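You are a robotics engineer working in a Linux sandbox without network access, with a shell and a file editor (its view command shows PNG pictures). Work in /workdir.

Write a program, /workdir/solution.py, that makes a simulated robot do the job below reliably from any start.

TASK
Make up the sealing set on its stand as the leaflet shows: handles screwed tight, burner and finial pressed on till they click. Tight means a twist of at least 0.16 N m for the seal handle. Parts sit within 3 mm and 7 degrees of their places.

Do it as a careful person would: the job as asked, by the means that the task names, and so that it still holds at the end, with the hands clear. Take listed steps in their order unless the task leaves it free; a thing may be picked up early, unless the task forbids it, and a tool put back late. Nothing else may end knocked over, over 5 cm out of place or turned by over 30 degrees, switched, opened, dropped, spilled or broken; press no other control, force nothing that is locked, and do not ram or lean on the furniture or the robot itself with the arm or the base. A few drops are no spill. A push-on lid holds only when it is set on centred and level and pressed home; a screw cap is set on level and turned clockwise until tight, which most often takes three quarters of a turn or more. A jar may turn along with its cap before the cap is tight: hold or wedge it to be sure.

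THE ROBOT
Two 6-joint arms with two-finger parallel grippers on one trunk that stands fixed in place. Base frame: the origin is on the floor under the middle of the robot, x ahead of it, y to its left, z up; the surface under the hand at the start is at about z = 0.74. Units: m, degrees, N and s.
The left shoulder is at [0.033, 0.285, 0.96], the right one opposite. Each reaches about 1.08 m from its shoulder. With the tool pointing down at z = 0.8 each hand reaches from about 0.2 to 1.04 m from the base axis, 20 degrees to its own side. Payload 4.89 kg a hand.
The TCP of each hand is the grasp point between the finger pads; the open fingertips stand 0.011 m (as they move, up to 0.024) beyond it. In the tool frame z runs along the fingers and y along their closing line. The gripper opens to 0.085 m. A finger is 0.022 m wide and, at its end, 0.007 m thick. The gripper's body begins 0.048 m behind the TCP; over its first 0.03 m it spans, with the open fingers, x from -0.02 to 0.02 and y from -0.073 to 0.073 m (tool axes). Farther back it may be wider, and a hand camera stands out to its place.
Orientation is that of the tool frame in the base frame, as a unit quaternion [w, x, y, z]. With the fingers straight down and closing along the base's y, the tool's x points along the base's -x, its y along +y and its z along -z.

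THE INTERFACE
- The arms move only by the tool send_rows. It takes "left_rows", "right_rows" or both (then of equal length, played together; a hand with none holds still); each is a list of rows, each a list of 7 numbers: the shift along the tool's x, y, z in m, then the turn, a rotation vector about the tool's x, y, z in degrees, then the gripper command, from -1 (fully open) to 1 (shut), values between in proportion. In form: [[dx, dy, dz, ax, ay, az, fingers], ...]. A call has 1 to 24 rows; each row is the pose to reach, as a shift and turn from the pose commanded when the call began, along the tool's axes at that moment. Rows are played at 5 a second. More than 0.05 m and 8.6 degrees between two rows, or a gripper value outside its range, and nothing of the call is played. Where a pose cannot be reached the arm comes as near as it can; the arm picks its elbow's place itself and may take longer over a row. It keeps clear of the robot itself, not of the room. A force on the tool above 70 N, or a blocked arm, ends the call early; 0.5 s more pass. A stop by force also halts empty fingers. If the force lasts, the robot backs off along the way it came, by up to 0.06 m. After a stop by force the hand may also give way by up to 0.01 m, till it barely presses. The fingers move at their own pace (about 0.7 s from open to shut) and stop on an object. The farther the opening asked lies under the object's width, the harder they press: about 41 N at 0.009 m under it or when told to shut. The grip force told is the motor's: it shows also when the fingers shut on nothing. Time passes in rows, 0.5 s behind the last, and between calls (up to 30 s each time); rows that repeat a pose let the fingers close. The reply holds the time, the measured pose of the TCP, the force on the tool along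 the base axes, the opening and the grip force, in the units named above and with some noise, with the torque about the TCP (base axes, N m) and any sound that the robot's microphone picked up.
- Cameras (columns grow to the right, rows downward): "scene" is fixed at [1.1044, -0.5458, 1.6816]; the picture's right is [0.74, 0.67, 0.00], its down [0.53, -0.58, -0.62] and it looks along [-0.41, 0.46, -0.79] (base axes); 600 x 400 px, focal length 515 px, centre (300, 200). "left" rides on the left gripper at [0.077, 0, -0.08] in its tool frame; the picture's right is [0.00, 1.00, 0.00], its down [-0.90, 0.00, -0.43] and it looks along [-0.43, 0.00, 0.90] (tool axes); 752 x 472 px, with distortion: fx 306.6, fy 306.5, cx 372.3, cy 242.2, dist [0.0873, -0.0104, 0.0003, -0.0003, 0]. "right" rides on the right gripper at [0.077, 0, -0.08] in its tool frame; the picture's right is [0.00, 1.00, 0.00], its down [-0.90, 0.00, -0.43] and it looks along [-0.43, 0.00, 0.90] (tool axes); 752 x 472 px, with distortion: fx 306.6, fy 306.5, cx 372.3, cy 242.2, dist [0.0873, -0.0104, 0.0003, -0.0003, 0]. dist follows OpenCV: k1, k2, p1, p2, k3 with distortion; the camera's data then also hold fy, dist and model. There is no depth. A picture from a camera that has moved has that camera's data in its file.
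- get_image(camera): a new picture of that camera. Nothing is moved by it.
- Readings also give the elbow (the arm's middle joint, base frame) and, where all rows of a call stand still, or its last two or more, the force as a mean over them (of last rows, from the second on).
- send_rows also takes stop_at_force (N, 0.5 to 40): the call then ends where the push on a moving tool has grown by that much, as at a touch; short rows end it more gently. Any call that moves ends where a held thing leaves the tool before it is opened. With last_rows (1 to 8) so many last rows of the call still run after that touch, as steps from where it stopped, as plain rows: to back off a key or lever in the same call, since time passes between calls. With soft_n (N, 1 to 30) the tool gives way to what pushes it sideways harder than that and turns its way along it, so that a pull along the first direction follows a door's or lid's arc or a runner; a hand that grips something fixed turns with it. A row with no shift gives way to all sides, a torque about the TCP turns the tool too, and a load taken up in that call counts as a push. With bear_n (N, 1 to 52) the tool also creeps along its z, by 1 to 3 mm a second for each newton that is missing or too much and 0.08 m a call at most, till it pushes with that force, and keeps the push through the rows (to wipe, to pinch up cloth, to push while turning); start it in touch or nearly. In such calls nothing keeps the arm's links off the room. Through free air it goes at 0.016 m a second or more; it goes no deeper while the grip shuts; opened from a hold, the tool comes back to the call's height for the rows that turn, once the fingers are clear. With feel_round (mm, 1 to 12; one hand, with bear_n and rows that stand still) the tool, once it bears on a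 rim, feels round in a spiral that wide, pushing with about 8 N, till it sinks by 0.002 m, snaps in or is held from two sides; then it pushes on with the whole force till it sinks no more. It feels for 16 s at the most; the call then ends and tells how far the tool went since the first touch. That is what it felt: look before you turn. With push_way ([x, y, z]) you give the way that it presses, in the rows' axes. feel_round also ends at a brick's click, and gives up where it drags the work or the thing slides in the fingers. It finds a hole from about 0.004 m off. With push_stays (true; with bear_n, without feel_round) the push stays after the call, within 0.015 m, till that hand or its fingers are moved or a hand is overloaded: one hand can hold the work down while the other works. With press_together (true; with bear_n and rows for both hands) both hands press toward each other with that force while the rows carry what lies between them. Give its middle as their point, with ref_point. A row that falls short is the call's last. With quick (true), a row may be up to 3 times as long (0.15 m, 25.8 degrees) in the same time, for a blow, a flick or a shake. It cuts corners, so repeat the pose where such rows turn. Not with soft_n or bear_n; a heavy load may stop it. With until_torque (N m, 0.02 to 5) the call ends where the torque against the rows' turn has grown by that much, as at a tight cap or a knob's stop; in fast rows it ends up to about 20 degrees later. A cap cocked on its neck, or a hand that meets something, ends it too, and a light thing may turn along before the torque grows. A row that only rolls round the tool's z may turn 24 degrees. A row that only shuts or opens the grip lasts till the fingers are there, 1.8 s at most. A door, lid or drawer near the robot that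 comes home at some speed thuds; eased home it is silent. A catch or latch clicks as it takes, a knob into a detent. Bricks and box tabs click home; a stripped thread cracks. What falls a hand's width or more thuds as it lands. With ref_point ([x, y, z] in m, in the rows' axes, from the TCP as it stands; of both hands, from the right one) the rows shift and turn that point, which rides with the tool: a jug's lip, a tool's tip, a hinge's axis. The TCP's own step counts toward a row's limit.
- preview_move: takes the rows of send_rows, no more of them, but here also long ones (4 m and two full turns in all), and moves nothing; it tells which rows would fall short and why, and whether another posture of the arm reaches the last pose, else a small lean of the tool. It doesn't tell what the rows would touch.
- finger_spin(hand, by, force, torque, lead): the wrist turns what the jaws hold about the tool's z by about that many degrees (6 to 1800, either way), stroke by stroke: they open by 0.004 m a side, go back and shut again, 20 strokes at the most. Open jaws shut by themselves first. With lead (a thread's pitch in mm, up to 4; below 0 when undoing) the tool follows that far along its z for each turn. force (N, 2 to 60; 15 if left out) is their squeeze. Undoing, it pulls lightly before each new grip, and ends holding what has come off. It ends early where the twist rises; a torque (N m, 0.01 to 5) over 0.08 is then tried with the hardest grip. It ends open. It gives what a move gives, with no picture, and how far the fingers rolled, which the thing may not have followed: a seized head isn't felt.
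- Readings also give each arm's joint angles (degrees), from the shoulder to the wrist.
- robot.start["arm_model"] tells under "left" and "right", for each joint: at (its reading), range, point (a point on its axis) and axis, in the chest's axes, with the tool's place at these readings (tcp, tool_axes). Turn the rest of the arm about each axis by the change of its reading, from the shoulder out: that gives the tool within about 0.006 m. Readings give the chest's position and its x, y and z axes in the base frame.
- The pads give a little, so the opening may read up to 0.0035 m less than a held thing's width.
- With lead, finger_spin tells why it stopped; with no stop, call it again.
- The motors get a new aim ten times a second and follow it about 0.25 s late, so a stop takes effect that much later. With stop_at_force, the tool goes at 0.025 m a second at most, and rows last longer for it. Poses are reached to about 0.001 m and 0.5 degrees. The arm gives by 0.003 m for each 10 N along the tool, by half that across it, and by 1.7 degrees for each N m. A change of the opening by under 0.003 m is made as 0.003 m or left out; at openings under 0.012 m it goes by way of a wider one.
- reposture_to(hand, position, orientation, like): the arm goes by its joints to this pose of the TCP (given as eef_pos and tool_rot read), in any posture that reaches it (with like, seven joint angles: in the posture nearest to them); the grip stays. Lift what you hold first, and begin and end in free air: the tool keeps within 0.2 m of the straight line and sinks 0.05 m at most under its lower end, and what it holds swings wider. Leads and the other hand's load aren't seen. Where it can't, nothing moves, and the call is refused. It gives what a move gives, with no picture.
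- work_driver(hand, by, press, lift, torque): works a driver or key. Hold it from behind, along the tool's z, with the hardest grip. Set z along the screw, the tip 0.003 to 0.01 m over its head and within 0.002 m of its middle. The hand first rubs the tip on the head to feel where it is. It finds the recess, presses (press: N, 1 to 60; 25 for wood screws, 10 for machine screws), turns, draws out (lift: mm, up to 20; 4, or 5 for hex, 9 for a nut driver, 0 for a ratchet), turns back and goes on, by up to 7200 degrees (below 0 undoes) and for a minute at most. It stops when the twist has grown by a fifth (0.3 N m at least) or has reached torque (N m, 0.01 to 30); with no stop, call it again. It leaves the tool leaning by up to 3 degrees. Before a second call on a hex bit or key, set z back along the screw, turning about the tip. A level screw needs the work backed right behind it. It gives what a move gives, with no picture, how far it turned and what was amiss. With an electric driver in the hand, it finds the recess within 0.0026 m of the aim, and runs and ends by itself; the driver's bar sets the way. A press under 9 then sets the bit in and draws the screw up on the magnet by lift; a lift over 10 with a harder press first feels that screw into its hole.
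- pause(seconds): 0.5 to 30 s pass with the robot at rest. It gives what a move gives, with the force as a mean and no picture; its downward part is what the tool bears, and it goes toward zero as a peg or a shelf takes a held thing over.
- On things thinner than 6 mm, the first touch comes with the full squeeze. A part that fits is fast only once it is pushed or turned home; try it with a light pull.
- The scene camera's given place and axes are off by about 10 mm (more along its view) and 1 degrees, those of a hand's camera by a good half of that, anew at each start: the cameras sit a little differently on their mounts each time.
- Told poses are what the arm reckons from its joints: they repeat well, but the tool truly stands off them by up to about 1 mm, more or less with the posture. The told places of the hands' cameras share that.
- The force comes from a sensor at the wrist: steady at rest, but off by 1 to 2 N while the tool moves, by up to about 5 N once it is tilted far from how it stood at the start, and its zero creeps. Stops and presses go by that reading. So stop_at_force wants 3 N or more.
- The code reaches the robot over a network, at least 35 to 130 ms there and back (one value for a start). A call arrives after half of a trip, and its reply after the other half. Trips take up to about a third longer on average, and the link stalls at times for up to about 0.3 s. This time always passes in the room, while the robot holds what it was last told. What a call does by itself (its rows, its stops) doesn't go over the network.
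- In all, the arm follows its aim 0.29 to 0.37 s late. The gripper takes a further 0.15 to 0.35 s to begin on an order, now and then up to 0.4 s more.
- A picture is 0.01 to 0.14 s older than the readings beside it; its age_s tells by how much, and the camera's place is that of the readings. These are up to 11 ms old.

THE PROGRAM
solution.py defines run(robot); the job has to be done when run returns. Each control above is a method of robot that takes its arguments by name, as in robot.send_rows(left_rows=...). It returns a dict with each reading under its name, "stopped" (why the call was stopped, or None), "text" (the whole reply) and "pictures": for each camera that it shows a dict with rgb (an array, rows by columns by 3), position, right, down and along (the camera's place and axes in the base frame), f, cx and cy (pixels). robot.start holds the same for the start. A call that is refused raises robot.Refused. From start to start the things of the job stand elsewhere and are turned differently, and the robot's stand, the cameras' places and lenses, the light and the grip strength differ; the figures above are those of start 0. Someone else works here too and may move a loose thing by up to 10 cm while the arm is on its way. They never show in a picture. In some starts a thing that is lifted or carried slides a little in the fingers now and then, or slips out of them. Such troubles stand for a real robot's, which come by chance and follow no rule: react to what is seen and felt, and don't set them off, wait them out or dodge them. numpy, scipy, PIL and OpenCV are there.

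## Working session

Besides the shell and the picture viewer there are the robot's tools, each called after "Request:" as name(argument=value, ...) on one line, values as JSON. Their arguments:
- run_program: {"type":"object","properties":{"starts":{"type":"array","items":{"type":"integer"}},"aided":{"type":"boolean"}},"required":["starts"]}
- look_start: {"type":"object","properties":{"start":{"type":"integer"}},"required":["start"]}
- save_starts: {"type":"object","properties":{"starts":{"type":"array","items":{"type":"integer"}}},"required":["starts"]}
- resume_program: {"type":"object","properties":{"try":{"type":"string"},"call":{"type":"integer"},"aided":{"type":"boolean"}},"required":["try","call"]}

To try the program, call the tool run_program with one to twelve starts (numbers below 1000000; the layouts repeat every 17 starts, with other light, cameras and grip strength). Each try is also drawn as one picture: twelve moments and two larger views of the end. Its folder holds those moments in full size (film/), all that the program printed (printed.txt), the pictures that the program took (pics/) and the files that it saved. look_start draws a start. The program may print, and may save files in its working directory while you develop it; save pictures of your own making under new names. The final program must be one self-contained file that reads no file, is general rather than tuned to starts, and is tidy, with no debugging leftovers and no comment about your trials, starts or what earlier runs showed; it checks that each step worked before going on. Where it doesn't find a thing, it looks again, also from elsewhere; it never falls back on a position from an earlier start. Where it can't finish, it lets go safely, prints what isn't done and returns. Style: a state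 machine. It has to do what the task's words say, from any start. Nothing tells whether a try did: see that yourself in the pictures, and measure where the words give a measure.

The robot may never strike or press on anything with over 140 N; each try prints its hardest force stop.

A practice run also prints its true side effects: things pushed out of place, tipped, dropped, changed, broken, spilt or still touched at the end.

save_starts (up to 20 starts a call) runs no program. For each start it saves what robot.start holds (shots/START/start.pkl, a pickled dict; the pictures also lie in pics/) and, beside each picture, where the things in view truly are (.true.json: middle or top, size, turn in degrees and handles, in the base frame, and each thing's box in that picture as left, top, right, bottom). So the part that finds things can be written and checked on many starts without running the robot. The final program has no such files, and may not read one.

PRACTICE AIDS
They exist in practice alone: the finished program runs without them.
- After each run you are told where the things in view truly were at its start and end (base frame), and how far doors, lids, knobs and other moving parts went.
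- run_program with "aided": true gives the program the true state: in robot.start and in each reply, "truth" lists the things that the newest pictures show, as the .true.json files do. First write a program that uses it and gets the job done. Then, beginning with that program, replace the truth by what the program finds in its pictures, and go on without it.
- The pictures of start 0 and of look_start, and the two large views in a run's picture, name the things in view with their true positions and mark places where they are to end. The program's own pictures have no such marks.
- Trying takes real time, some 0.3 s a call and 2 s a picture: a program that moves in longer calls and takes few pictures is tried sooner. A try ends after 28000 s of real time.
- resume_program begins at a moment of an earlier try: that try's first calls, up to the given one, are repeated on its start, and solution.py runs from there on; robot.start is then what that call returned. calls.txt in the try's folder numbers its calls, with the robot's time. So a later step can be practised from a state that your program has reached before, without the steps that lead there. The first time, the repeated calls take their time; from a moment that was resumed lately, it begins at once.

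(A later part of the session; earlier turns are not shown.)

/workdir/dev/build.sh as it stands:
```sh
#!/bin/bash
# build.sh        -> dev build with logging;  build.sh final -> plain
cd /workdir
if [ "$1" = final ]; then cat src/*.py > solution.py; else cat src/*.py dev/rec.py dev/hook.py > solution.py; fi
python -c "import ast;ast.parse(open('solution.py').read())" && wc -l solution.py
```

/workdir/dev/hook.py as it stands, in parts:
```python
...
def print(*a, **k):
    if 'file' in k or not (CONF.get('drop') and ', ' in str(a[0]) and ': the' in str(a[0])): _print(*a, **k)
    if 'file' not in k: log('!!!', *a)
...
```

```bash
cd /workdir && cat src/g_job.py | tail -n +421; cat dev/hook.py
```

```text
                if not bits:
                    self.count_as_carried(part)
                raise Trouble('the handle does not get tight')
            if on < (4 if bits else 20):
                on += self.regrip(min(64, span - on) if bits else span - on)
                continue
            before = hand.aim
            if bits:
                self.twist(4, rests=2)
                bits = bits + 1 if bits < 12 or hand.torque[2] - idle > 0.08 else 0
            elif not self.twist(on, until_torque=0.1):
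                bits = 1
            stroke = wrap(-bearing((hand.aim.R @ before.R.T)[:, 0]) - 168) + 168
            on, turned = on - stroke, turned + max(stroke, 4)
        self.step.fast, part.pose.p[2] = True, self.world.seat(self.step, self.step.home).p[2]
        self.let_go(part, grasp)
        return State.CHECK

    def count_as_carried(self, handle):
        """A handle that turns freely on and on is not on the thread, and has to be set on anew."""
        tool = self.hand.aim
        self.held = tool.inverse() @ (tool @ self.move.grasp.tool.inverse()).raised(handle.pose.p[2])
        self.step.part, self.slid = None, 0.0
        self.world.loose.append(handle)

    def twist(self, degrees, rests=0, lead=THREAD_LEAD, **options):
        """Turns the hand clockwise about the handle's axis, following the thread down."""
        tool = self.move.grasp.tool
        rows = int(np.ceil(abs(degrees) / (21 if tool.R[2, 2] < -0.999 else 8)))
        axis = self.hand.aim @ tool.inverse()
        poses = [axis @ flat_pose(0, 0, -lead * by / 360, -by) @ tool for by in np.arange(1, rows + 1) * degrees / rows]
        return self.hand.play(poses + poses[-1:] * rests, **options)

    def regrip(self, degrees):
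        hand, grasp = self.hand, self.move.grasp
        hand.fingers(grasp.opening)
        if not self.twist(-degrees, rests=1, lead=0):
            raise Trouble('the hand cannot turn back')
        hand.fingers(SHUT)
        if not hand.holds(grasp):
            raise Trouble('the handle is no longer between the fingers')
        return degrees

    def press(self):
        """Bears down on the part, harder each time, until it clicks."""
        self.take_hold()
        hand, step = self.hand, self.step
        hand.feel(-Z * 8 * MM, 4, 2 * MM)
        for newtons in (15, 25, 35, 45, 52):
            if not self.is_fast():
                hand.rest(6, bear_n=newtons, push_way=hand.downward())
        self.let_go(step.part, self.move.grasp)
        if not self.is_fast():
            raise Trouble('the part does not click')
        step.part.pose.p[2] = self.world.seat(step, step.home).p[2]
        return State.CHECK

    def see_seated(self, lowest, highest):
        """Sees that the step's part is in its place, between two heights (mm). If it isn't, it counts as loose."""
        world, step, part = self.world, self.step, self.step.part
        for second_look in (False, True):
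            views = self.look_round(part.middle, 0.22) if second_look else [self.hand.look()]
            seen = part.at(part.pose)
            like = world.fit_seated(seen, views, apart=part) or 0
            if like > 0.4 and world.sits(seen, lowest, highest):
                part.pose = seen.pose
                return
        step.part = None
        if like > 0.5:
            world.loose.append(seen)
        self.last_seen = part.middle
        raise Trouble('the part is not in its place')

    def check(self):
        step = self.step
        self.see_seated(step.home - 3, step.home + 2.5)
        step.part.pose.p[2] = self.world.seat(step, step.home).p[2]
        step.done = True
        return State.CHOOSE

    def inspect(self):
        """Takes up again the steps whose parts lean or have left the stand."""
        world = self.world
        self.inspections, self.inspection_due = self.inspections + 1, False
        self.use_nearest(world.stand.pose.p)
        views = self.look_round(world.stand.middle + 0.03 * Z, 0.3)
        world.refit_stand(views)
        for step in [step for step in reversed(world.steps) if step.part]:
            seen = step.part.at(step.part.pose)
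            like = world.fit_seated(seen, views, apart=step.part)
            if seen.tilt > MOST_TILT:
                world.loose.append(seen)
            if seen.tilt > MOST_TILT or (like is not None and like < 0.2):
                step.part, step.done = None, False
        complete = all(step.done for step in world.steps)
        return State.FINISH if complete or self.inspections > 3 else State.CHOOSE

    def recover(self):
        """A part that is still held is tried again, or else put aside to be taken anew."""
        move = self.move
        self.setbacks += 1
        if self.setbacks > MOST_SETBACKS:
            return State.FINISH if self.setbacks < MOST_SETBACKS + 4 else State.END
        if not self.surveyed:
            return State.SURVEY
        self.hand.rest()
        as_taken = self.held is not None and self.hand.holds(move.grasp)
        if self.is_fast() or not self.still_holds():
            self.withdraw()
            return State.CHOOSE
        self.lift_out()
        if self.setbacks % 2 == 0 or not as_taken:
            self.world.shunned.append(move.goal @ move.grasp.tool)
            self.move = plan_aside(self.world, move, self.held)
        return State.CARRY

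    def withdraw(self):
        """Opens the fingers and draws the hand back from whatever it is near."""
        hand = self.hand
        if self.held is not None:
            self.move.part.pose = hand.pose @ self.held
            self.forget(self.move.part, refuted=False)
            self.held = None
        if hand.asked == SHUT:
            hand.fingers(hand.opening + 7 * MM)
        if hand.aim.p[2] < TABLE_Z + 0.13:
            self.last_seen = hand.aim.p if self.last_seen is None else self.last_seen
            hand.travel(within_reach(hand.side, hand.aim.shifted(-0.06 * hand.aim.R[:, 2])), speed=0.02)

    def finish(self):
        """Puts down what is still held and takes the hand clear."""
        if self.still_holds():
            self.move = plan_aside(self.world, self.move, self.held)
            self.carry()
            self.set_down()
        self.withdraw()
        if self.world.fixtures:
            self.park()
        return State.END


def run(robot):
    Job(robot).run()


# ---- dev hook
import sys, os, json, traceback
sys.path.insert(0, '/workdir/dev')
import ckpt
ckpt.NS = globals()
def _pp(p): return f'{p.p * 1000} tilt {angle_between(p.R[:, 2], Z):.1f} az {bearing(p.R[:, 2]):.0f} yaw {bearing(p.R[:, 0]):.1f}'
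def _wrap(owner, name, say):
    f = getattr(owner, name) if owner else globals()[name]
    def g(*a, **k):
        t0 = time.process_time(); before = [x.pose for x in a if isinstance(x, Thing)]
        r = f(*a, **k)
        m = say(r, before, *a, **k)
        if m: log(f'   {name} {time.process_time() - t0:.1f}s:', m)
        return r
    if owner: setattr(owner, name, g)
    else: globals()[name] = g
_quiet = [0]
def _search(self, *a, _f=World.search, **k):
    _quiet[0] = 1; t0 = time.process_time(); n = len(self.loose); r = _f(self, *a, **k); _quiet[0] = 0
    log(f'   search {time.process_time() - t0:.1f}s missing', dict(self.missing()))
    for t in self.loose[n:]: log('      ', t.kind, _pp(t.pose))
    return r
World.search = _search
_wrap(World, 'settle', lambda r, b, w, part, *a, **k: None if _quiet[0] else f'{part.kind} like {r if r is None else round(r, 2)} d={(part.pose.p - b[0].p) * 1000} tilt {part.tilt:.0f}')
_wrap(World, 'fit_seated', lambda r, b, w, part, *a, **k: f'{part.kind} like {r if r is None else round(r, 2)} d={(part.pose.p - b[0].p) * 1000} at {w.stand.pose.into(part.pose.p) * 1000}')
_wrap(World, 'refit_stand', lambda r, b, w, *a: f'{r} {_pp(w.stand.pose)}')
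_wrap(World, 'find_tray', lambda r, b, w, kind, *a: f'{kind} {r} {_pp(w.fixtures[kind].pose) if kind in w.fixtures else None}')
_wrap(World, 'find_leaflet', lambda r, b, w, *a: _pp(w.fixtures['leaflet'].pose))
_wrap(None, 'calibrate', lambda r, b, stand, views: f'{r} {views[0].camera.mount} {_pp(stand.pose)} wood {views[0].camera.wood}')
_wrap(None, 'fit_held', lambda r, b, part, held, view, others, *a: f'd={(r.out(part.shape.middle) - held.out(part.shape.middle)) * 1000} turn={Rotation.from_matrix(r.R @ held.R.T).as_rotvec(degrees=True)} sup={support([trace(view, part, others, 1.5)], part.pose)}')
def _move(m, *a):
    if m is None: return "None"
    tip = m.grasp.tool.out(Z * fingertip(m.grasp.width)) * 1000
    return f'{m.hand.side} cost {m.cost:.1f} pitch {angle_between(m.grasp.tool.R[:, 2], -Z):.0f} tip {tip} open {m.grasp.opening * 1000:.1f} final {m.final} pick {_pp(m.pick)} goal {_pp(m.goal)}'
for _n in ('plan_step', 'plan_aside', 'plan_fastening'): _wrap(None, _n, _move)
_print = print
def print(*a, **k):
    if 'file' in k or not (CONF.get('drop') and ', ' in str(a[0]) and ': the' in str(a[0])): _print(*a, **k)
    if 'file' not in k: log('!!!', *a)
CONF = json.load(open('/workdir/dev/conf.json'))
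class DevJob(Job):
    def __getattribute__(self, name):
        f = object.__getattribute__(self, name)
        if name.upper() in State.__members__ and sys._getframe(1).f_code.co_name == 'run':
            def g():
                n = self.robot.n
                log(f'== {name.upper()} [{self.step.name if self.step else ""}] after call {n}')
                if not os.path.exists(f'ck{n:04d}.pkl'): ckpt.save((name, dict(self.__dict__)), f'ck{n:04d}.pkl')
                if self.step and CONF.get('until') and self.step.name.startswith(CONF['until']): raise SystemExit
                if self.robot.last['time_s'] > CONF.get('cap', 2200): raise SystemExit
                return f()
            return g
        return f
def run(robot):
    rec = Rec(robot)
    if 'scene' in robot.start.get('pictures', {}): pickle.dump(dict(robot.start), open('start.pkl', 'wb'))
    job = DevJob.__new__(DevJob)
    try:
        if robot.start.get('time_s', 0) > 0:
            name, job.__dict__ = ckpt.load(CONF['resume'], rec)
            rec.n = int(CONF['resume'][-8:-4])
            job.run(State[name.upper()])
        else:
            job.__init__(rec); job.run()
    except SystemExit: pass
    except Exception: print(traceback.format_exc()[-900:])
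    ckpt.save(('end', dict(job.__dict__)), 'ckend.pkl')
    print('time', rec.last['time_s'], 'calls', rec.n)
_wrap(Job, 'lower_to', lambda r, b, j, *a: f'short {r * 1000:.1f} slid {j.slid * 1000:.1f}')
_wrap(Job, 'is_caught', lambda r, b, j: f'{r}')

if CONF.get('drop'):
    _D = {'rng': None, 'armed': False, 'had': set()}
    def _carry(self, _f=Job.carry):
        if _D['rng'] is None: _D['rng'] = np.random.default_rng([CONF.get('seed', 0), int(abs(self.world.stand.pose.p[0]) * 1e6)])
        if self.step.name not in _D['had']:
            _D['had'].add(self.step.name)
            _D['armed'] = _D['rng'].uniform() < CONF['drop'].get(self.step.kind.split()[-1], 0)
        return _f(self)
    Job.carry = _carry
    def _play(self, poses, _f=Hand.play, **o):
        if not (_D['armed'] and o.get('quick')): return _f(self, poses, **o)
        _D['armed'] = False
        k = min(int(_D['rng'].integers(len(poses))), 20); batch = (poses + poses[-1:] * 4)[:k + 4]
        steps = [self.aim.inverse() @ p for p in batch]
        log('   FORCED DROP at row', k, 'of', len(poses))
        rows = [[*s.p.tolist(), *Rotation.from_matrix(s.R).as_rotvec(degrees=True).tolist(), 1.0 if i < k else float(1 - 2 * (self.opening + .005) / OPEN)] for i, s in enumerate(steps)]
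        self.read(self.robot.send_rows(**{self.side + '_rows': rows}, quick=True)); self.lose_aim(); self.rest(1)
        return False
    Hand.play = _play
    def _finish(self, _f=Job.finish):
        st, W = self.step, self.world
        if not st or st.done or self.inspections: return _f(self)
        _f(self); log('!!! SKIPPED', st.name)
        out = [s for s in W.steps if s.place == st.place and not s.done]
        W.steps = [s for s in W.steps if not any(s is o for o in out)]
        return State.CHOOSE
    Job.finish = _finish
_START = int(os.getcwd().split('start')[-1]) if 'start' in os.getcwd() else -1
if CONF.get('slide'):
    _S = {'rng': np.random.default_rng(_START), 'had': set()}
    def _grasp(self, _f=Job.grasp):
        m = self.move
        if self.step.name not in _S['had'] and m.final:
            _S['had'].add(self.step.name)
            if _S['rng'].uniform() < CONF['slide']:
                self.held = m.grasp.tool.inverse(); s = min(self.slack(m.part.pose @ m.grasp.tool), (.0135 if m.part.kind == 'handle' else .022)) * _S['rng'].uniform(.25, 1); self.held = None
                log(f'   FORCED SLIDE {s * 1000:.1f}'); true = m.part.pose; m.part.pose = m.part.pose.shifted(Z * s)
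                h = self.hand; h.holds = lambda g: h.opening > .003
                try: return _f(self)
                finally: del h.holds; m.part.pose = true
        return _f(self)
    Job.grasp = _grasp
    def _choose(self, _f=Job.choose):
        st = next((s for s in self.world.steps if not s.done), None); W = self.world
        if _START in CONF.get('fake', []) and st and st.name in ('die 3', 'ferrule 3') and 'fake' + st.name not in _S['had'] and W.has_part(st):
            _S['had'].add('fake' + st.name); st.part = [p for p in W.loose if p.kind == st.kind][0]; W.loose.remove(st.part); st.part.pose = W.seat(st, st.home); st.done = True
            log('   FORCED FAKE', st.name)
        return _f(self)
    Job.choose = _choose
    def _insert(self, _f=Job.insert):
        if _START in CONF.get('off', []) and self.step.name == 'handle 2' and 'off' not in _S['had']:
            _S['had'].add('off'); self.move.goal = self.move.goal.shifted(X * 7 * MM); log('   FORCED OFF')
        return _f(self)
    Job.insert = _insert

if CONF.get('nosee'):
    _N = {'rng': np.random.default_rng(_START + 1), 'had': set()}
    def _see(self, *a, _f=Job.see_seated):
        key = (self.step.name, self.step.fast)
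        if key not in _N['had'] and SHAPES[self.step.kind].work:
            _N['had'].add(key); u = _N['rng'].uniform()
            if u < CONF['nosee']:
                W = self.world; n = [1 if u < CONF['nosee'] / 2 else 2]; log('   FORCED NOSEE', n)
                def fs(*a, **k):
                    n[0] -= 1; r = World.fit_seated(W, *a, **k)
                    return r if n[0] < 0 else 0
                W.fit_seated = fs
                try: return _f(self, *a)
                finally: del W.fit_seated
        return _f(self, *a)
    Job.see_seated = _see
```

```bash
cd /workdir && dev/build.sh && python -c "
print([ (s, s%17) for s in (536952, 2013, 2030, 2047)])"
```

```text
2403 solution.py
[(536952, 7), (2013, 7), (2030, 7), (2047, 7)]
```

Request:
run_program(starts=[536952,2013,2016,2019])

```text
start 536952: the program ran to its end; ended at 1092 s after 486 calls; force stops 0; side effects: none; picture: runs/028_start536952/film.png
truly, at the start (base frame, m): sealing stand middle [0.735, 0.039, 0.777], turned 90.0 degrees; seal die middle [0.82, -0.279, 0.769], turned 97.0 degrees; seal ferrule middle [0.754, -0.281, 0.751], turned 91.0 degrees; seal die middle [0.818, -0.219, 0.769], turned 86.0 degrees; seal ferrule middle [0.745, -0.194, 0.751], turned -91.0 degrees; seal die middle [0.817, -0.159, 0.769], turned 94.0 degrees; seal ferrule middle [0.767, -0.146, 0.751], turned -170.0 degrees; spirit lamp middle [0.719, 0.255, 0.769], turned 91.0 degrees; lamp snuffer middle [0.716, 0.375, 0.758], turned 91.0 degrees; ribbon spool middle [0.795, 0.324, 0.753], turned 91.0 degrees; ribbon spool middle [0.797, 0.255, 0.753], turned 91.0 degrees; wax baton middle [0.645, 0.375, 0.79], turned 91.0 degrees; wax baton middle [0.647, 0.291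, 0.79], turned 91.0 degrees; wax baton middle [0.648, 0.249, 0.79], turned 91.0 degrees; wax baton middle [0.646, 0.333, 0.79], turned 91.0 degrees; seal handle middle [0.686, -0.283, 0.779], turned 91.0 degrees
truly, at the end (base frame, m): sealing stand middle [0.735, 0.039, 0.777], turned 90.0 degrees; seal die middle [0.69, 0.003, 0.778], turned 87.0 degrees; seal ferrule middle [0.689, -0.059, 0.786], turned 104.0 degrees; seal die middle [0.69, 0.065, 0.778], turned 87.0 degrees; seal ferrule middle [0.69, 0.003, 0.786], turned -127.0 degrees; seal die middle [0.689, -0.059, 0.778], turned 88.0 degrees; seal ferrule middle [0.69, 0.065, 0.786], turned -96.0 degrees; spirit lamp middle [0.692, 0.133, 0.778], turned 46.0 degrees; lamp snuffer middle [0.693, 0.132, 0.821], turned 62.0 degrees; ribbon spool middle [0.777, 0.127, 0.776], turned 77.0 degrees; ribbon spool middle [0.777, 0.127, 0.793], turned 74.0 degrees; wax baton middle [0.785, -0.06, 0.799], turned 0.0 degrees; wax baton middle [0.785, -0.02, 0.799], turned 90.0 degrees; wax baton middle [0.784, 0.023, 0.799], turned 0.0 degrees; wax baton middle [0.784, 0.065, 0.799], turned 0.0 degrees; seal handle middle [0.69, 0.003, 0.826], turned -88.0 degrees
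ferrule 3, PLAN: no part can be got at
red spool, GRASP: the fingers shut to 0 mm, not on the part
The sealing set is made up.
time 1092.1 calls 486

start 2013: the program ran to its end; ended at 1011 s after 447 calls; force stops 0; side effects: none; picture: runs/028_start2013/film.png
truly, at the start (base frame, m): sealing stand middle [0.735, 0.039, 0.777], turned 90.0 degrees; seal die middle [0.82, -0.279, 0.769], turned 97.0 degrees; seal ferrule middle [0.754, -0.281, 0.751], turned 91.0 degrees; seal die middle [0.818, -0.219, 0.769], turned 86.0 degrees; seal ferrule middle [0.745, -0.194, 0.751], turned -91.0 degrees; seal die middle [0.817, -0.159, 0.769], turned 94.0 degrees; seal ferrule middle [0.767, -0.146, 0.751], turned -170.0 degrees; spirit lamp middle [0.719, 0.255, 0.769], turned 91.0 degrees; lamp snuffer middle [0.716, 0.375, 0.758], turned 91.0 degrees; ribbon spool middle [0.795, 0.324, 0.753], turned 91.0 degrees; ribbon spool middle [0.797, 0.255, 0.753], turned 91.0 degrees; wax baton middle [0.645, 0.375, 0.79], turned 91.0 degrees; wax baton middle [0.647, 0.291, 0.79], turned 91.0 degrees; wax baton middle [0.648, 0.249, 0.79], turned 91.0 degrees; wax baton middle [0.646, 0.333, 0.79], turned 91.0 degrees; seal handle middle [0.686, -0.283, 0.779], turned 91.0 degrees
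truly, at the end (base frame, m): sealing stand middle [0.735, 0.039, 0.777], turned 90.0 degrees; seal die middle [0.69, 0.003, 0.778], turned 87.0 degrees; seal ferrule middle [0.69, -0.059, 0.786], turned 104.0 degrees; seal die middle [0.69, 0.065, 0.778], turned 88.0 degrees; seal ferrule middle [0.69, 0.003, 0.786], turned -138.0 degrees; seal die middle [0.69, -0.059, 0.778], turned 87.0 degrees; seal ferrule middle [0.69, 0.065, 0.786], turned -96.0 degrees; spirit lamp middle [0.693, 0.133, 0.778], turned 46.0 degrees; lamp snuffer middle [0.692, 0.133, 0.821], turned 61.0 degrees; ribbon spool middle [0.777, 0.127, 0.776], turned 76.0 degrees; ribbon spool middle [0.777, 0.127, 0.793], turned 77.0 degrees; wax baton middle [0.785, -0.061, 0.799], turned 0.0 degrees; wax baton middle [0.785, -0.02, 0.799], turned 90.0 degrees; wax baton middle [0.785, 0.022, 0.799], turned 0.0 degrees; wax baton middle [0.785, 0.064, 0.799], turned 0.0 degrees; seal handle middle [0.69, 0.003, 0.826], turned -85.0 degrees
ferrule 3, PLAN: no part can be got at
The sealing set is made up.
time 1011.3 calls 447

start 2016: the program ran to its end; ended at 1022 s after 470 calls; force stops 0; side effects: none; picture: runs/028_start2016/film.png
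truly, at the start (base frame, m): sealing stand middle [0.695, -0.08, 0.777], turned 83.0 degrees; seal die middle [0.721, -0.41, 0.769], turned 89.0 degrees; seal ferrule middle [0.655, -0.402, 0.751], turned 83.0 degrees; seal die middle [0.728, -0.351, 0.769], turned 78.0 degrees; seal ferrule middle [0.689, -0.316, 0.751], turned -21.0 degrees; seal die middle [0.735, -0.291, 0.769], turned 86.0 degrees; seal ferrule middle [0.791, -0.237, 0.746], turned 87.0 degrees; spirit lamp middle [0.685, 0.126, 0.769], turned 172.0 degrees; lamp snuffer middle [0.714, 0.258, 0.758], turned 82.0 degrees; ribbon spool middle [0.784, 0.195, 0.753], turned 82.0 degrees; ribbon spool middle [0.796, 0.255, 0.753], turned 91.0 degrees; wax baton middle [0.644, 0.269, 0.79], turned 82.0 degrees; wax baton middle [0.632, 0.186, 0.79], turned 82.0 degrees; wax baton middle [0.626, 0.144, 0.79], turned 82.0 degrees; wax baton middle [0.638, 0.227, 0.79], turned 82.0 degrees; seal handle middle [0.588, -0.394, 0.779], turned 83.0 degrees
truly, at the end (base frame, m): sealing stand middle [0.695, -0.08, 0.777], turned 83.0 degrees; seal die middle [0.654, -0.048, 0.778], turned 80.0 degrees; seal ferrule middle [0.646, -0.111, 0.786], turned 119.0 degrees; seal die middle [0.646, -0.11, 0.778], turned 80.0 degrees; seal ferrule middle [0.638, -0.172, 0.786], turned -17.0 degrees; seal die middle [0.638, -0.172, 0.778], turned 80.0 degrees; seal ferrule middle [0.654, -0.049, 0.786], turned 18.0 degrees; spirit lamp middle [0.665, 0.019, 0.778], turned 180.0 degrees; lamp snuffer middle [0.664, 0.02, 0.821], turned 75.0 degrees; ribbon spool middle [0.749, 0.002, 0.776], turned 30.0 degrees; ribbon spool middle [0.749, 0.002, 0.793], turned -5.0 degrees; wax baton middle [0.733, -0.185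, 0.799], turned -7.0 degrees; wax baton middle [0.738, -0.144, 0.799], turned 83.0 degrees; wax baton middle [0.742, -0.102, 0.799], turned -7.0 degrees; wax baton middle [0.748, -0.06, 0.799], turned -7.0 degrees; seal handle middle [0.638, -0.172, 0.826], turned -99.0 degrees
burner, APPROACH: a red baton nearby is not where it was
snuffer, GRASP: the fingers shut to 0 mm, not on the part
The sealing set is made up.
time 1022.0 calls 470

start 2019: the program ran to its end; ended at 858 s after 408 calls; force stops 0; side effects: none; picture: runs/028_start2019/film.png
truly, at the start (base frame, m): sealing stand middle [0.741, -0.071, 0.777], turned 93.0 degrees; seal die middle [0.819, -0.393, 0.769], turned 100.0 degrees; seal ferrule middle [0.753, -0.397, 0.751], turned 94.0 degrees; seal die middle [0.815, -0.333, 0.769], turned 89.0 degrees; seal ferrule middle [0.749, -0.337, 0.751], turned 94.0 degrees; seal die middle [0.767, -0.291, 0.769], turned 176.0 degrees; seal ferrule middle [0.725, -0.292, 0.751], turned 144.0 degrees; spirit lamp middle [0.684, 0.129, 0.769], turned 95.0 degrees; lamp snuffer middle [0.675, 0.248, 0.758], turned 95.0 degrees; ribbon spool middle [0.774, 0.352, 0.748], turned -15.0 degrees; ribbon spool middle [0.762, 0.133, 0.753], turned 95.0 degrees; wax baton middle [0.604, 0.244, 0.79], turned 95.0 degrees; wax baton middle [0.61, 0.16, 0.79], turned 95.0 degrees; wax baton middle [0.614, 0.118, 0.79], turned 95.0 degrees; wax baton middle [0.607, 0.202, 0.79], turned 95.0 degrees; seal handle middle [0.685, -0.402, 0.779], turned 94.0 degrees
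truly, at the end (base frame, m): sealing stand middle [0.741, -0.071, 0.777], turned 93.0 degrees; seal die middle [0.695, -0.047, 0.778], turned 90.0 degrees; seal ferrule middle [0.695, -0.047, 0.786], turned 129.0 degrees; seal die middle [0.701, -0.171, 0.778], turned 90.0 degrees; seal ferrule middle [0.698, -0.11, 0.786], turned 109.0 degrees; seal die middle [0.698, -0.109, 0.778], turned -180.0 degrees; seal ferrule middle [0.702, -0.171, 0.786], turned 144.0 degrees; spirit lamp middle [0.694, 0.021, 0.778], turned 112.0 degrees; lamp snuffer middle [0.693, 0.022, 0.821], turned 83.0 degrees; ribbon spool middle [0.779, 0.02, 0.776], turned -42.0 degrees; ribbon spool middle [0.779, 0.019, 0.793], turned 68.0 degrees; wax baton middle [0.797, -0.168, 0.799], turned 3.0 degrees; wax baton middle [0.794, -0.126, 0.799], turned 93.0 degrees; wax baton middle [0.792, -0.083, 0.799], turned -177.0 degrees; wax baton middle [0.79, -0.042, 0.799], turned -177.0 degrees; seal handle middle [0.698, -0.109, 0.826], turned -82.0 degrees
The sealing set is made up.
time 858.4 calls 408
```

```bash
cd /workdir; for r in 536952 2013; do echo "--- $r"; grep -n -E "^.*(== |plan_step|!!!)" runs/028_start$r/log.txt | awk '/ferrule 3/{f=1} /handle 1/{if(f&&c++>6)exit} f' | cut -c1-230; done
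```

```text
--- 536952
238:== PLAN [ferrule 3] after call 112
239:   plan_step 39.8s: None
240:!!! ferrule 3, PLAN: no part can be got at
241:== RECOVER [ferrule 3] after call 112
244:== CHOOSE [ferrule 3] after call 114
245:== FIND [ferrule 3] after call 114
260:== CHOOSE [ferrule 3] after call 120
261:== PLAN [ferrule 3] after call 120
262:   plan_step 66.2s: left cost 13.7 pitch 90 tip [ 3.  0. 50.] open 36.7 final False pick [ 681.53 -140.43  755.65] tilt 86.0 az -10 yaw 58.3 goal [541.11 119.12 750.65] tilt 86.0 az 0 yaw 0.0
263:== APPROACH [ferrule 3] after call 120
272:== GRASP [ferrule 3] after call 123
277:== CARRY [ferrule 3] after call 127
281:== SET_DOWN [ferrule 3] after call 129
287:== CHOOSE [ferrule 3] after call 133
288:== PLAN [ferrule 3] after call 133
289:   plan_step 1.3s: left cost 5.7 pitch 0 tip [0. 0. 4.] open 30.0 final True pick [ 765.47 -145.11  745.  ] tilt 0.0 az 0 yaw -90.0 goal [690.23  65.02 779.75] tilt 0.0 az 0 yaw -15.1
290:== APPROACH [ferrule 3] after call 133
296:== GRASP [ferrule 3] after call 135
301:== CARRY [ferrule 3] after call 139
307:== INSERT [ferrule 3] after call 141
313:== CHECK [ferrule 3] after call 145
316:== CHOOSE [ferrule 3] after call 146
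317:== PLAN [handle 1] after call 146
318:   plan_step 0.1s: left cost 0.7 pitch 0 tip [ 0.  0. 45.] open 35.1 final True pick [ 683.99 -221.83  745.  ] tilt 0.0 az 0 yaw -30.0 goal [689.2  -58.57 798.04] tilt 0.0 az 0 yaw 138.1
319:== APPROACH [handle 1] after call 146
326:== GRASP [handle 1] after call 148
331:== CARRY [handle 1] after call 152
337:== INSERT [handle 1] after call 154
344:== SCREW [handle 1] after call 158
374:== CHECK [handle 1] after call 187
--- 2013
232:== PLAN [ferrule 3] after call 108
233:   plan_step 38.8s: None
234:!!! ferrule 3, PLAN: no part can be got at
235:== RECOVER [ferrule 3] after call 108
238:== CHOOSE [ferrule 3] after call 110
239:== FIND [ferrule 3] after call 110
254:== CHOOSE [ferrule 3] after call 116
255:== PLAN [ferrule 3] after call 116
256:   plan_step 67.0s: left cost 13.8 pitch 90 tip [ 3.  0. 52.] open 36.7 final False pick [ 681.91 -140.08  755.65] tilt 86.0 az -10 yaw 58.1 goal [541.04 119.6  750.65] tilt 86.0 az 0 yaw 0.0
257:== APPROACH [ferrule 3] after call 116
315:== GRASP [ferrule 3] after call 119
320:== CARRY [ferrule 3] after call 123
324:== SET_DOWN [ferrule 3] after call 125
330:== CHOOSE [ferrule 3] after call 129
331:== PLAN [ferrule 3] after call 129
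332:   plan_step 1.4s: left cost 5.9 pitch 0 tip [0. 0. 4.] open 30.0 final True pick [ 768.02 -145.53  745.  ] tilt 0.0 az 0 yaw -90.0 goal [690.    65.72 780.05] tilt 0.0 az 0 yaw -14.9
333:== APPROACH [ferrule 3] after call 129
339:== GRASP [ferrule 3] after call 131
344:== CARRY [ferrule 3] after call 135
350:== INSERT [ferrule 3] after call 137
356:== CHECK [ferrule 3] after call 141
359:== CHOOSE [ferrule 3] after call 142
360:== PLAN [handle 1] after call 142
361:   plan_step 0.1s: left cost 0.8 pitch 0 tip [ 0.  0. 45.] open 35.1 final True pick [ 685.2 -222.3  745. ] tilt 0.0 az 0 yaw -30.0 goal [690.53 -58.96 799.66] tilt 0.0 az 0 yaw 138.0
362:== APPROACH [handle 1] after call 142
418:== GRASP [handle 1] after call 144
423:== CARRY [handle 1] after call 148
429:== INSERT [handle 1] after call 150
433:== SCREW [handle 1] after call 152
463:== CHECK [handle 1] after call 181
```

View /workdir/runs/028_start536952/film.png

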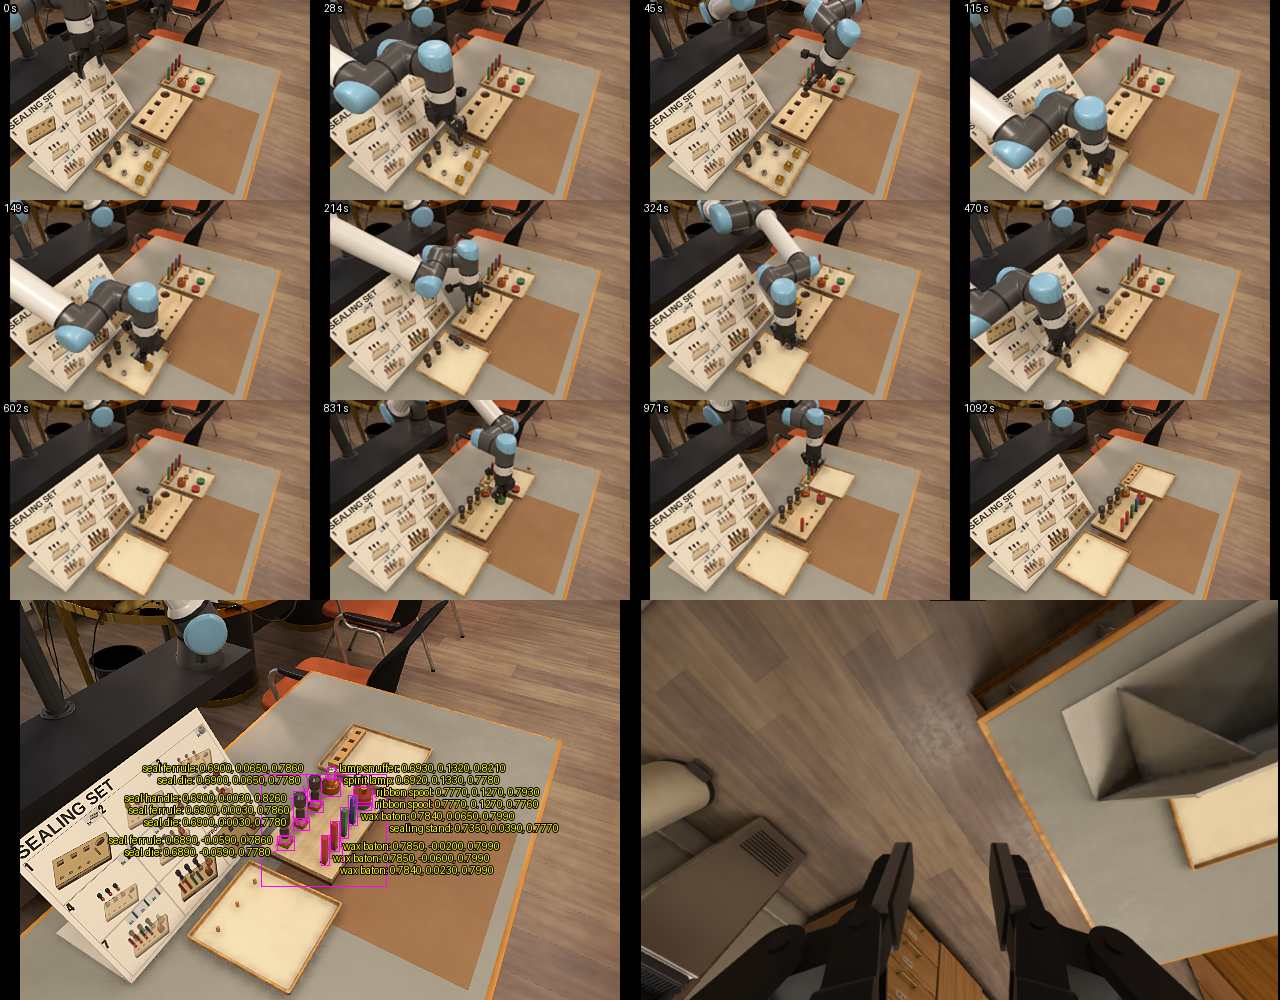

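```bash
cd /workdir && for r in 536952 2016; do echo "--- $r"; n=$(grep -n "shut to 0" runs/028_start$r/log.txt | head -1 | cut -d: -f1); sed -n "$((n-16)),$((n+30))p" runs/028_start$r/log.txt | cut -c1-190; done
```

```text
--- 536952
== CHECK [green spool] after call 344
#345 picture left
   fit_seated 0.0s: green spool like 0.95 d=[0.52 0.18 0.95] at [ 88.18 -42.52  28.95]
== CHOOSE [green spool] after call 345
== PLAN [red spool] after call 345
   plan_step 1.2s: left cost 1.5 pitch 0 tip [0. 0. 6.] open 51.0 final True pick [795.88 255.77 745.  ] tilt 0.0 az 0 yaw 0.0 goal [776.02 127.16 783.97] tilt 0.0 az 0 yaw -14.9
== APPROACH [red spool] after call 345
#346 t=838.2 send_r l 9 q p=[795.7 255.9 836.2] F=[-0.8, -0.3, 0.2] T=[0.0, -0.13, 0.0] w=50.7/0.1
#347 picture left
   settle 0.0s: red spool like 0.99 d=[ 0.05 -0.15  0.  ] tilt 0
   settle 0.0s: red spool like 0.99 d=[ 0.05 -0.15  0.  ] tilt 180
   settle 0.0s: red spool like 0.99 d=[ 0. -0.  0.] tilt 0
== GRASP [red spool] after call 347
#348 t=839.5 send_r l 2 q p=[796.1 254.9 836.3] F=[-1.1, -0.2, 0.3] T=[0.0, -0.17, 0.0] w=50.7/0.0
#349 t=842.9 send_r l 13 {'stop_at_force': 5} p=[796.  255.1 773.8] F=[-0.7, 0.1, 0.1] T=[-0.03, -0.09, 0.01] w=50.7/0.1
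#350 t=844.7 send_r l 1 {} p=[796.  255.1 773.6] F=[-0.6, -0.1, 0.3] T=[-0.01, -0.08, 0.01] w=0.0/33.4
!!! red spool, GRASP: the fingers shut to 0 mm, not on the part
== RECOVER [red spool] after call 350
#351 t=845.8 send_r l 2 {} p=[796.  255.1 773.6] F=[-0.8, 0.0, 0.2] T=[-0.02, -0.11, 0.0] w=0.0/32.9
#352 t=847.2 send_r l 1 {} p=[796.  255.1 773.6] F=[-0.9, 0.0, 0.4] T=[-0.02, -0.12, 0.01] w=8.2/0.0
#353 t=849.1 send_r l 6 q p=[796.3 255.3 833.1] F=[-0.6, 0.1, -0.3] T=[-0.04, -0.09, 0.0] w=8.2/0.0
== CHOOSE [red spool] after call 353
== FIND [red spool] after call 353
#354 t=852.1 send_r l 11 q p=[799.  249.6 958.2] F=[-0.2, 0.0, -0.4] T=[0.0, -0.03, -0.02] w=84.7/0.1
#355 picture left
#356 t=854.9 send_r l 9 q p=[790.1 254.8 958.3] F=[-0.6, -0.3, -0.2] T=[0.04, -0.1, 0.02] w=84.7/0.0
#357 picture left
#358 t=857.6 send_r l 9 q p=[797.7 260.8 957.8] F=[-1.1, -0.2, -0.2] T=[0.0, -0.15, 0.0] w=84.7/0.2
#359 picture left
   find_tray 0.1s: lamp tray True [728.21 313.71 740.  ] tilt 0.0 az 0 yaw 1.7
   refit_stand 0.0s: True [734.55  39.25 739.31] tilt 0.0 az 0 yaw 90.1
   fit_seated 0.1s: red spool like 0.0 d=[ 0.53 -0.08  0.07] at [ 87.92 -42.53  45.07]
   settle 0.0s: red spool like 0.0 d=[ 0.31 -0.24  0.  ] tilt 0
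   settle 0.1s: blue baton like 0.96 d=[ 0.11 -0.19  0.  ] tilt 0
   settle 0.1s: green baton like 0.86 d=[-0.3 -1.   0. ] tilt 0
   settle 0.1s: red baton like 0.91 d=[0.49 0.29 0.  ] tilt 0
   settle 0.1s: red baton like 0.9 d=[ 0.11 -2.19  0.  ] tilt 0
   search 0.7s missing {}
       red spool [775.97 326.9  745.  ] tilt 0.0 az 0 yaw 0.0
== CHOOSE [red spool] after call 359
== PLAN [red spool] after call 359
   plan_step 0.9s: left cost 1.4 pitch 0 tip [0. 0. 6.] open 51.0 final True pick [775.97 326.9  745.  ] tilt 0.0 az 0 yaw 0.0 goal [776.47 127.3  784.31] tilt 0.0 az 0 yaw -14.9
== APPROACH [red spool] after call 359
#360 t=862.5 send_r l 10 q p=[776.  326.9 835.9] F=[-0.7, -0.7, 0.4] T=[0.09, -0.13, 0.01] w=50.7/0.0
#361 picture left
   settle 0.0s: red spool like 0.99 d=[-0.08  0.13  0.  ] tilt 0
   settle 0.0s: red spool like 0.99 d=[-0.08  0.13  0.  ] tilt 180
--- 2016
== APPROACH [snuffer] after call 317
#318 t=714.5 send_r r 16 q p=[ 358.1 -600.  1127.6] F=[-0.2, 0.7, -1.0] T=[-0.08, 0.01, 0.04] w=19.5/0.0
#319 t=717.8 send_r l 13 q p=[714.8 258.1 838.9] F=[0.2, -0.4, 0.4] T=[0.08, 0.06, 0.02] w=28.2/0.0
#320 picture left
   settle 0.0s: snuffer like 0.91 d=[ 0.63 -0.21  0.  ] tilt 0
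   settle 0.0s: snuffer like 0.42 d=[-1.23 -0.17  0.  ] tilt 180
   settle 0.0s: green spool like None d=[ 0.5  -1.47  0.  ] tilt 0
   settle 0.0s: red spool like 0.99 d=[ 0.91 -1.67  0.  ] tilt 0
   settle 0.0s: blue baton like 0.71 d=[0.32 0.24 0.  ] tilt 0
   settle 0.0s: red baton like 0.87 d=[ 0.78 -0.5   0.  ] tilt 0
   settle 0.0s: snuffer like 0.92 d=[ 0. -0.  0.] tilt 0
   settle 0.0s: red baton like None d=[-0.21  1.45  0.  ] tilt 0
== GRASP [snuffer] after call 320
#321 t=719.2 send_r l 2 q p=[714.9 258.2 839. ] F=[-0.1, -0.2, 0.1] T=[0.04, 0.01, 0.02] w=28.2/0.1
#322 t=722.5 send_r l 13 {'stop_at_force': 5} p=[715.7 258.2 775.6] F=[0.3, -0.7, 0.6] T=[0.1, 0.06, 0.01] w=28.2/0.0
#323 t=724.2 send_r l 1 {} p=[715.7 258.3 775.7] F=[0.5, -0.6, 0.1] T=[0.1, 0.09, 0.01] w=0.0/30.5
!!! snuffer, GRASP: the fingers shut to 0 mm, not on the part
== RECOVER [snuffer] after call 323
#324 t=725.4 send_r l 2 {} p=[715.7 258.3 775.7] F=[0.3, -0.2, 0.5] T=[0.03, 0.05, 0.01] w=0.0/30.4
#325 t=727.3 send_r l 1 {} p=[715.7 258.3 775.7] F=[0.4, -0.3, 0.3] T=[0.06, 0.08, 0.01] w=8.0/0.0
#326 t=729.3 send_r l 6 q p=[715.6 258.1 835.9] F=[0.4, -0.2, -0.6] T=[0.05, 0.07, 0.0] w=8.0/0.0
== CHOOSE [snuffer] after call 326
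== FIND [snuffer] after call 326
#327 t=732.3 send_r l 11 q p=[718.2 251.8 957.4] F=[0.2, -0.1, -0.1] T=[0.03, 0.03, 0.02] w=84.8/0.0
#328 picture left
#329 t=735.0 send_r l 9 q p=[709.1 257.1 957.8] F=[0.2, -0.6, 0.4] T=[0.1, 0.04, 0.01] w=84.8/0.1
#330 picture left
#331 t=737.7 send_r l 9 q p=[717.  263.4 957.7] F=[-0.1, -0.4, 0.0] T=[0.06, -0.01, 0.01] w=84.8/0.1
#332 picture left
   find_tray 0.1s: lamp tray True [717.77 193.5  740.  ] tilt 0.0 az 0 yaw -8.1
   settle 0.1s: green spool like 0.99 d=[ 0.2  -1.66  0.  ] tilt 0
   settle 0.1s: red spool like 0.99 d=[-0.26 -0.47  0.  ] tilt 0
   settle 0.0s: finial like 0.88 d=[ 0.24 -0.24  0.  ] tilt 0
   settle 0.1s: blue baton like 0.9 d=[-0.11 -0.49  0.  ] tilt 0
   settle 0.1s: green baton like 0.9 d=[-4.02 -0.75  0.  ] tilt 0
   settle 0.0s: red baton like 0.94 d=[0.16 0.21 0.  ] tilt 0
   settle 0.0s: snuffer like 0.0 d=[0.1  0.37 0.  ] tilt 0
   settle 0.1s: red baton like 0.88 d=[-0.1  -0.43  0.  ] tilt 0
   search 31.8s missing {}
       snuffer [669.78 204.8  745.  ] tilt 0.0 az 0 yaw 0.0
== CHOOSE [snuffer] after call 332
== PLAN [snuffer] after call 332
   plan_step 1.1s: left cost 2.9 pitch 0 tip [0. 0. 4.] open 27.8 final True pick [669.78 204.8  745.  ] tilt 0.0 az 0 yaw -15.0 goal [663.26  18.23 808.04] tilt 0.0 az 0 yaw -21.3
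== APPROACH [snuffer] after call 332
#333 t=770.5 send_r l 10 q p=[670.3 204.9 838. ] F=[0.4, -0.3, 0.3] T=[0.07, 0.09, 0.01] w=27.5/0.1
#334 picture left
   settle 0.0s: snuffer like 0.62 d=[0.36 0.37 0.  ] tilt 0
```

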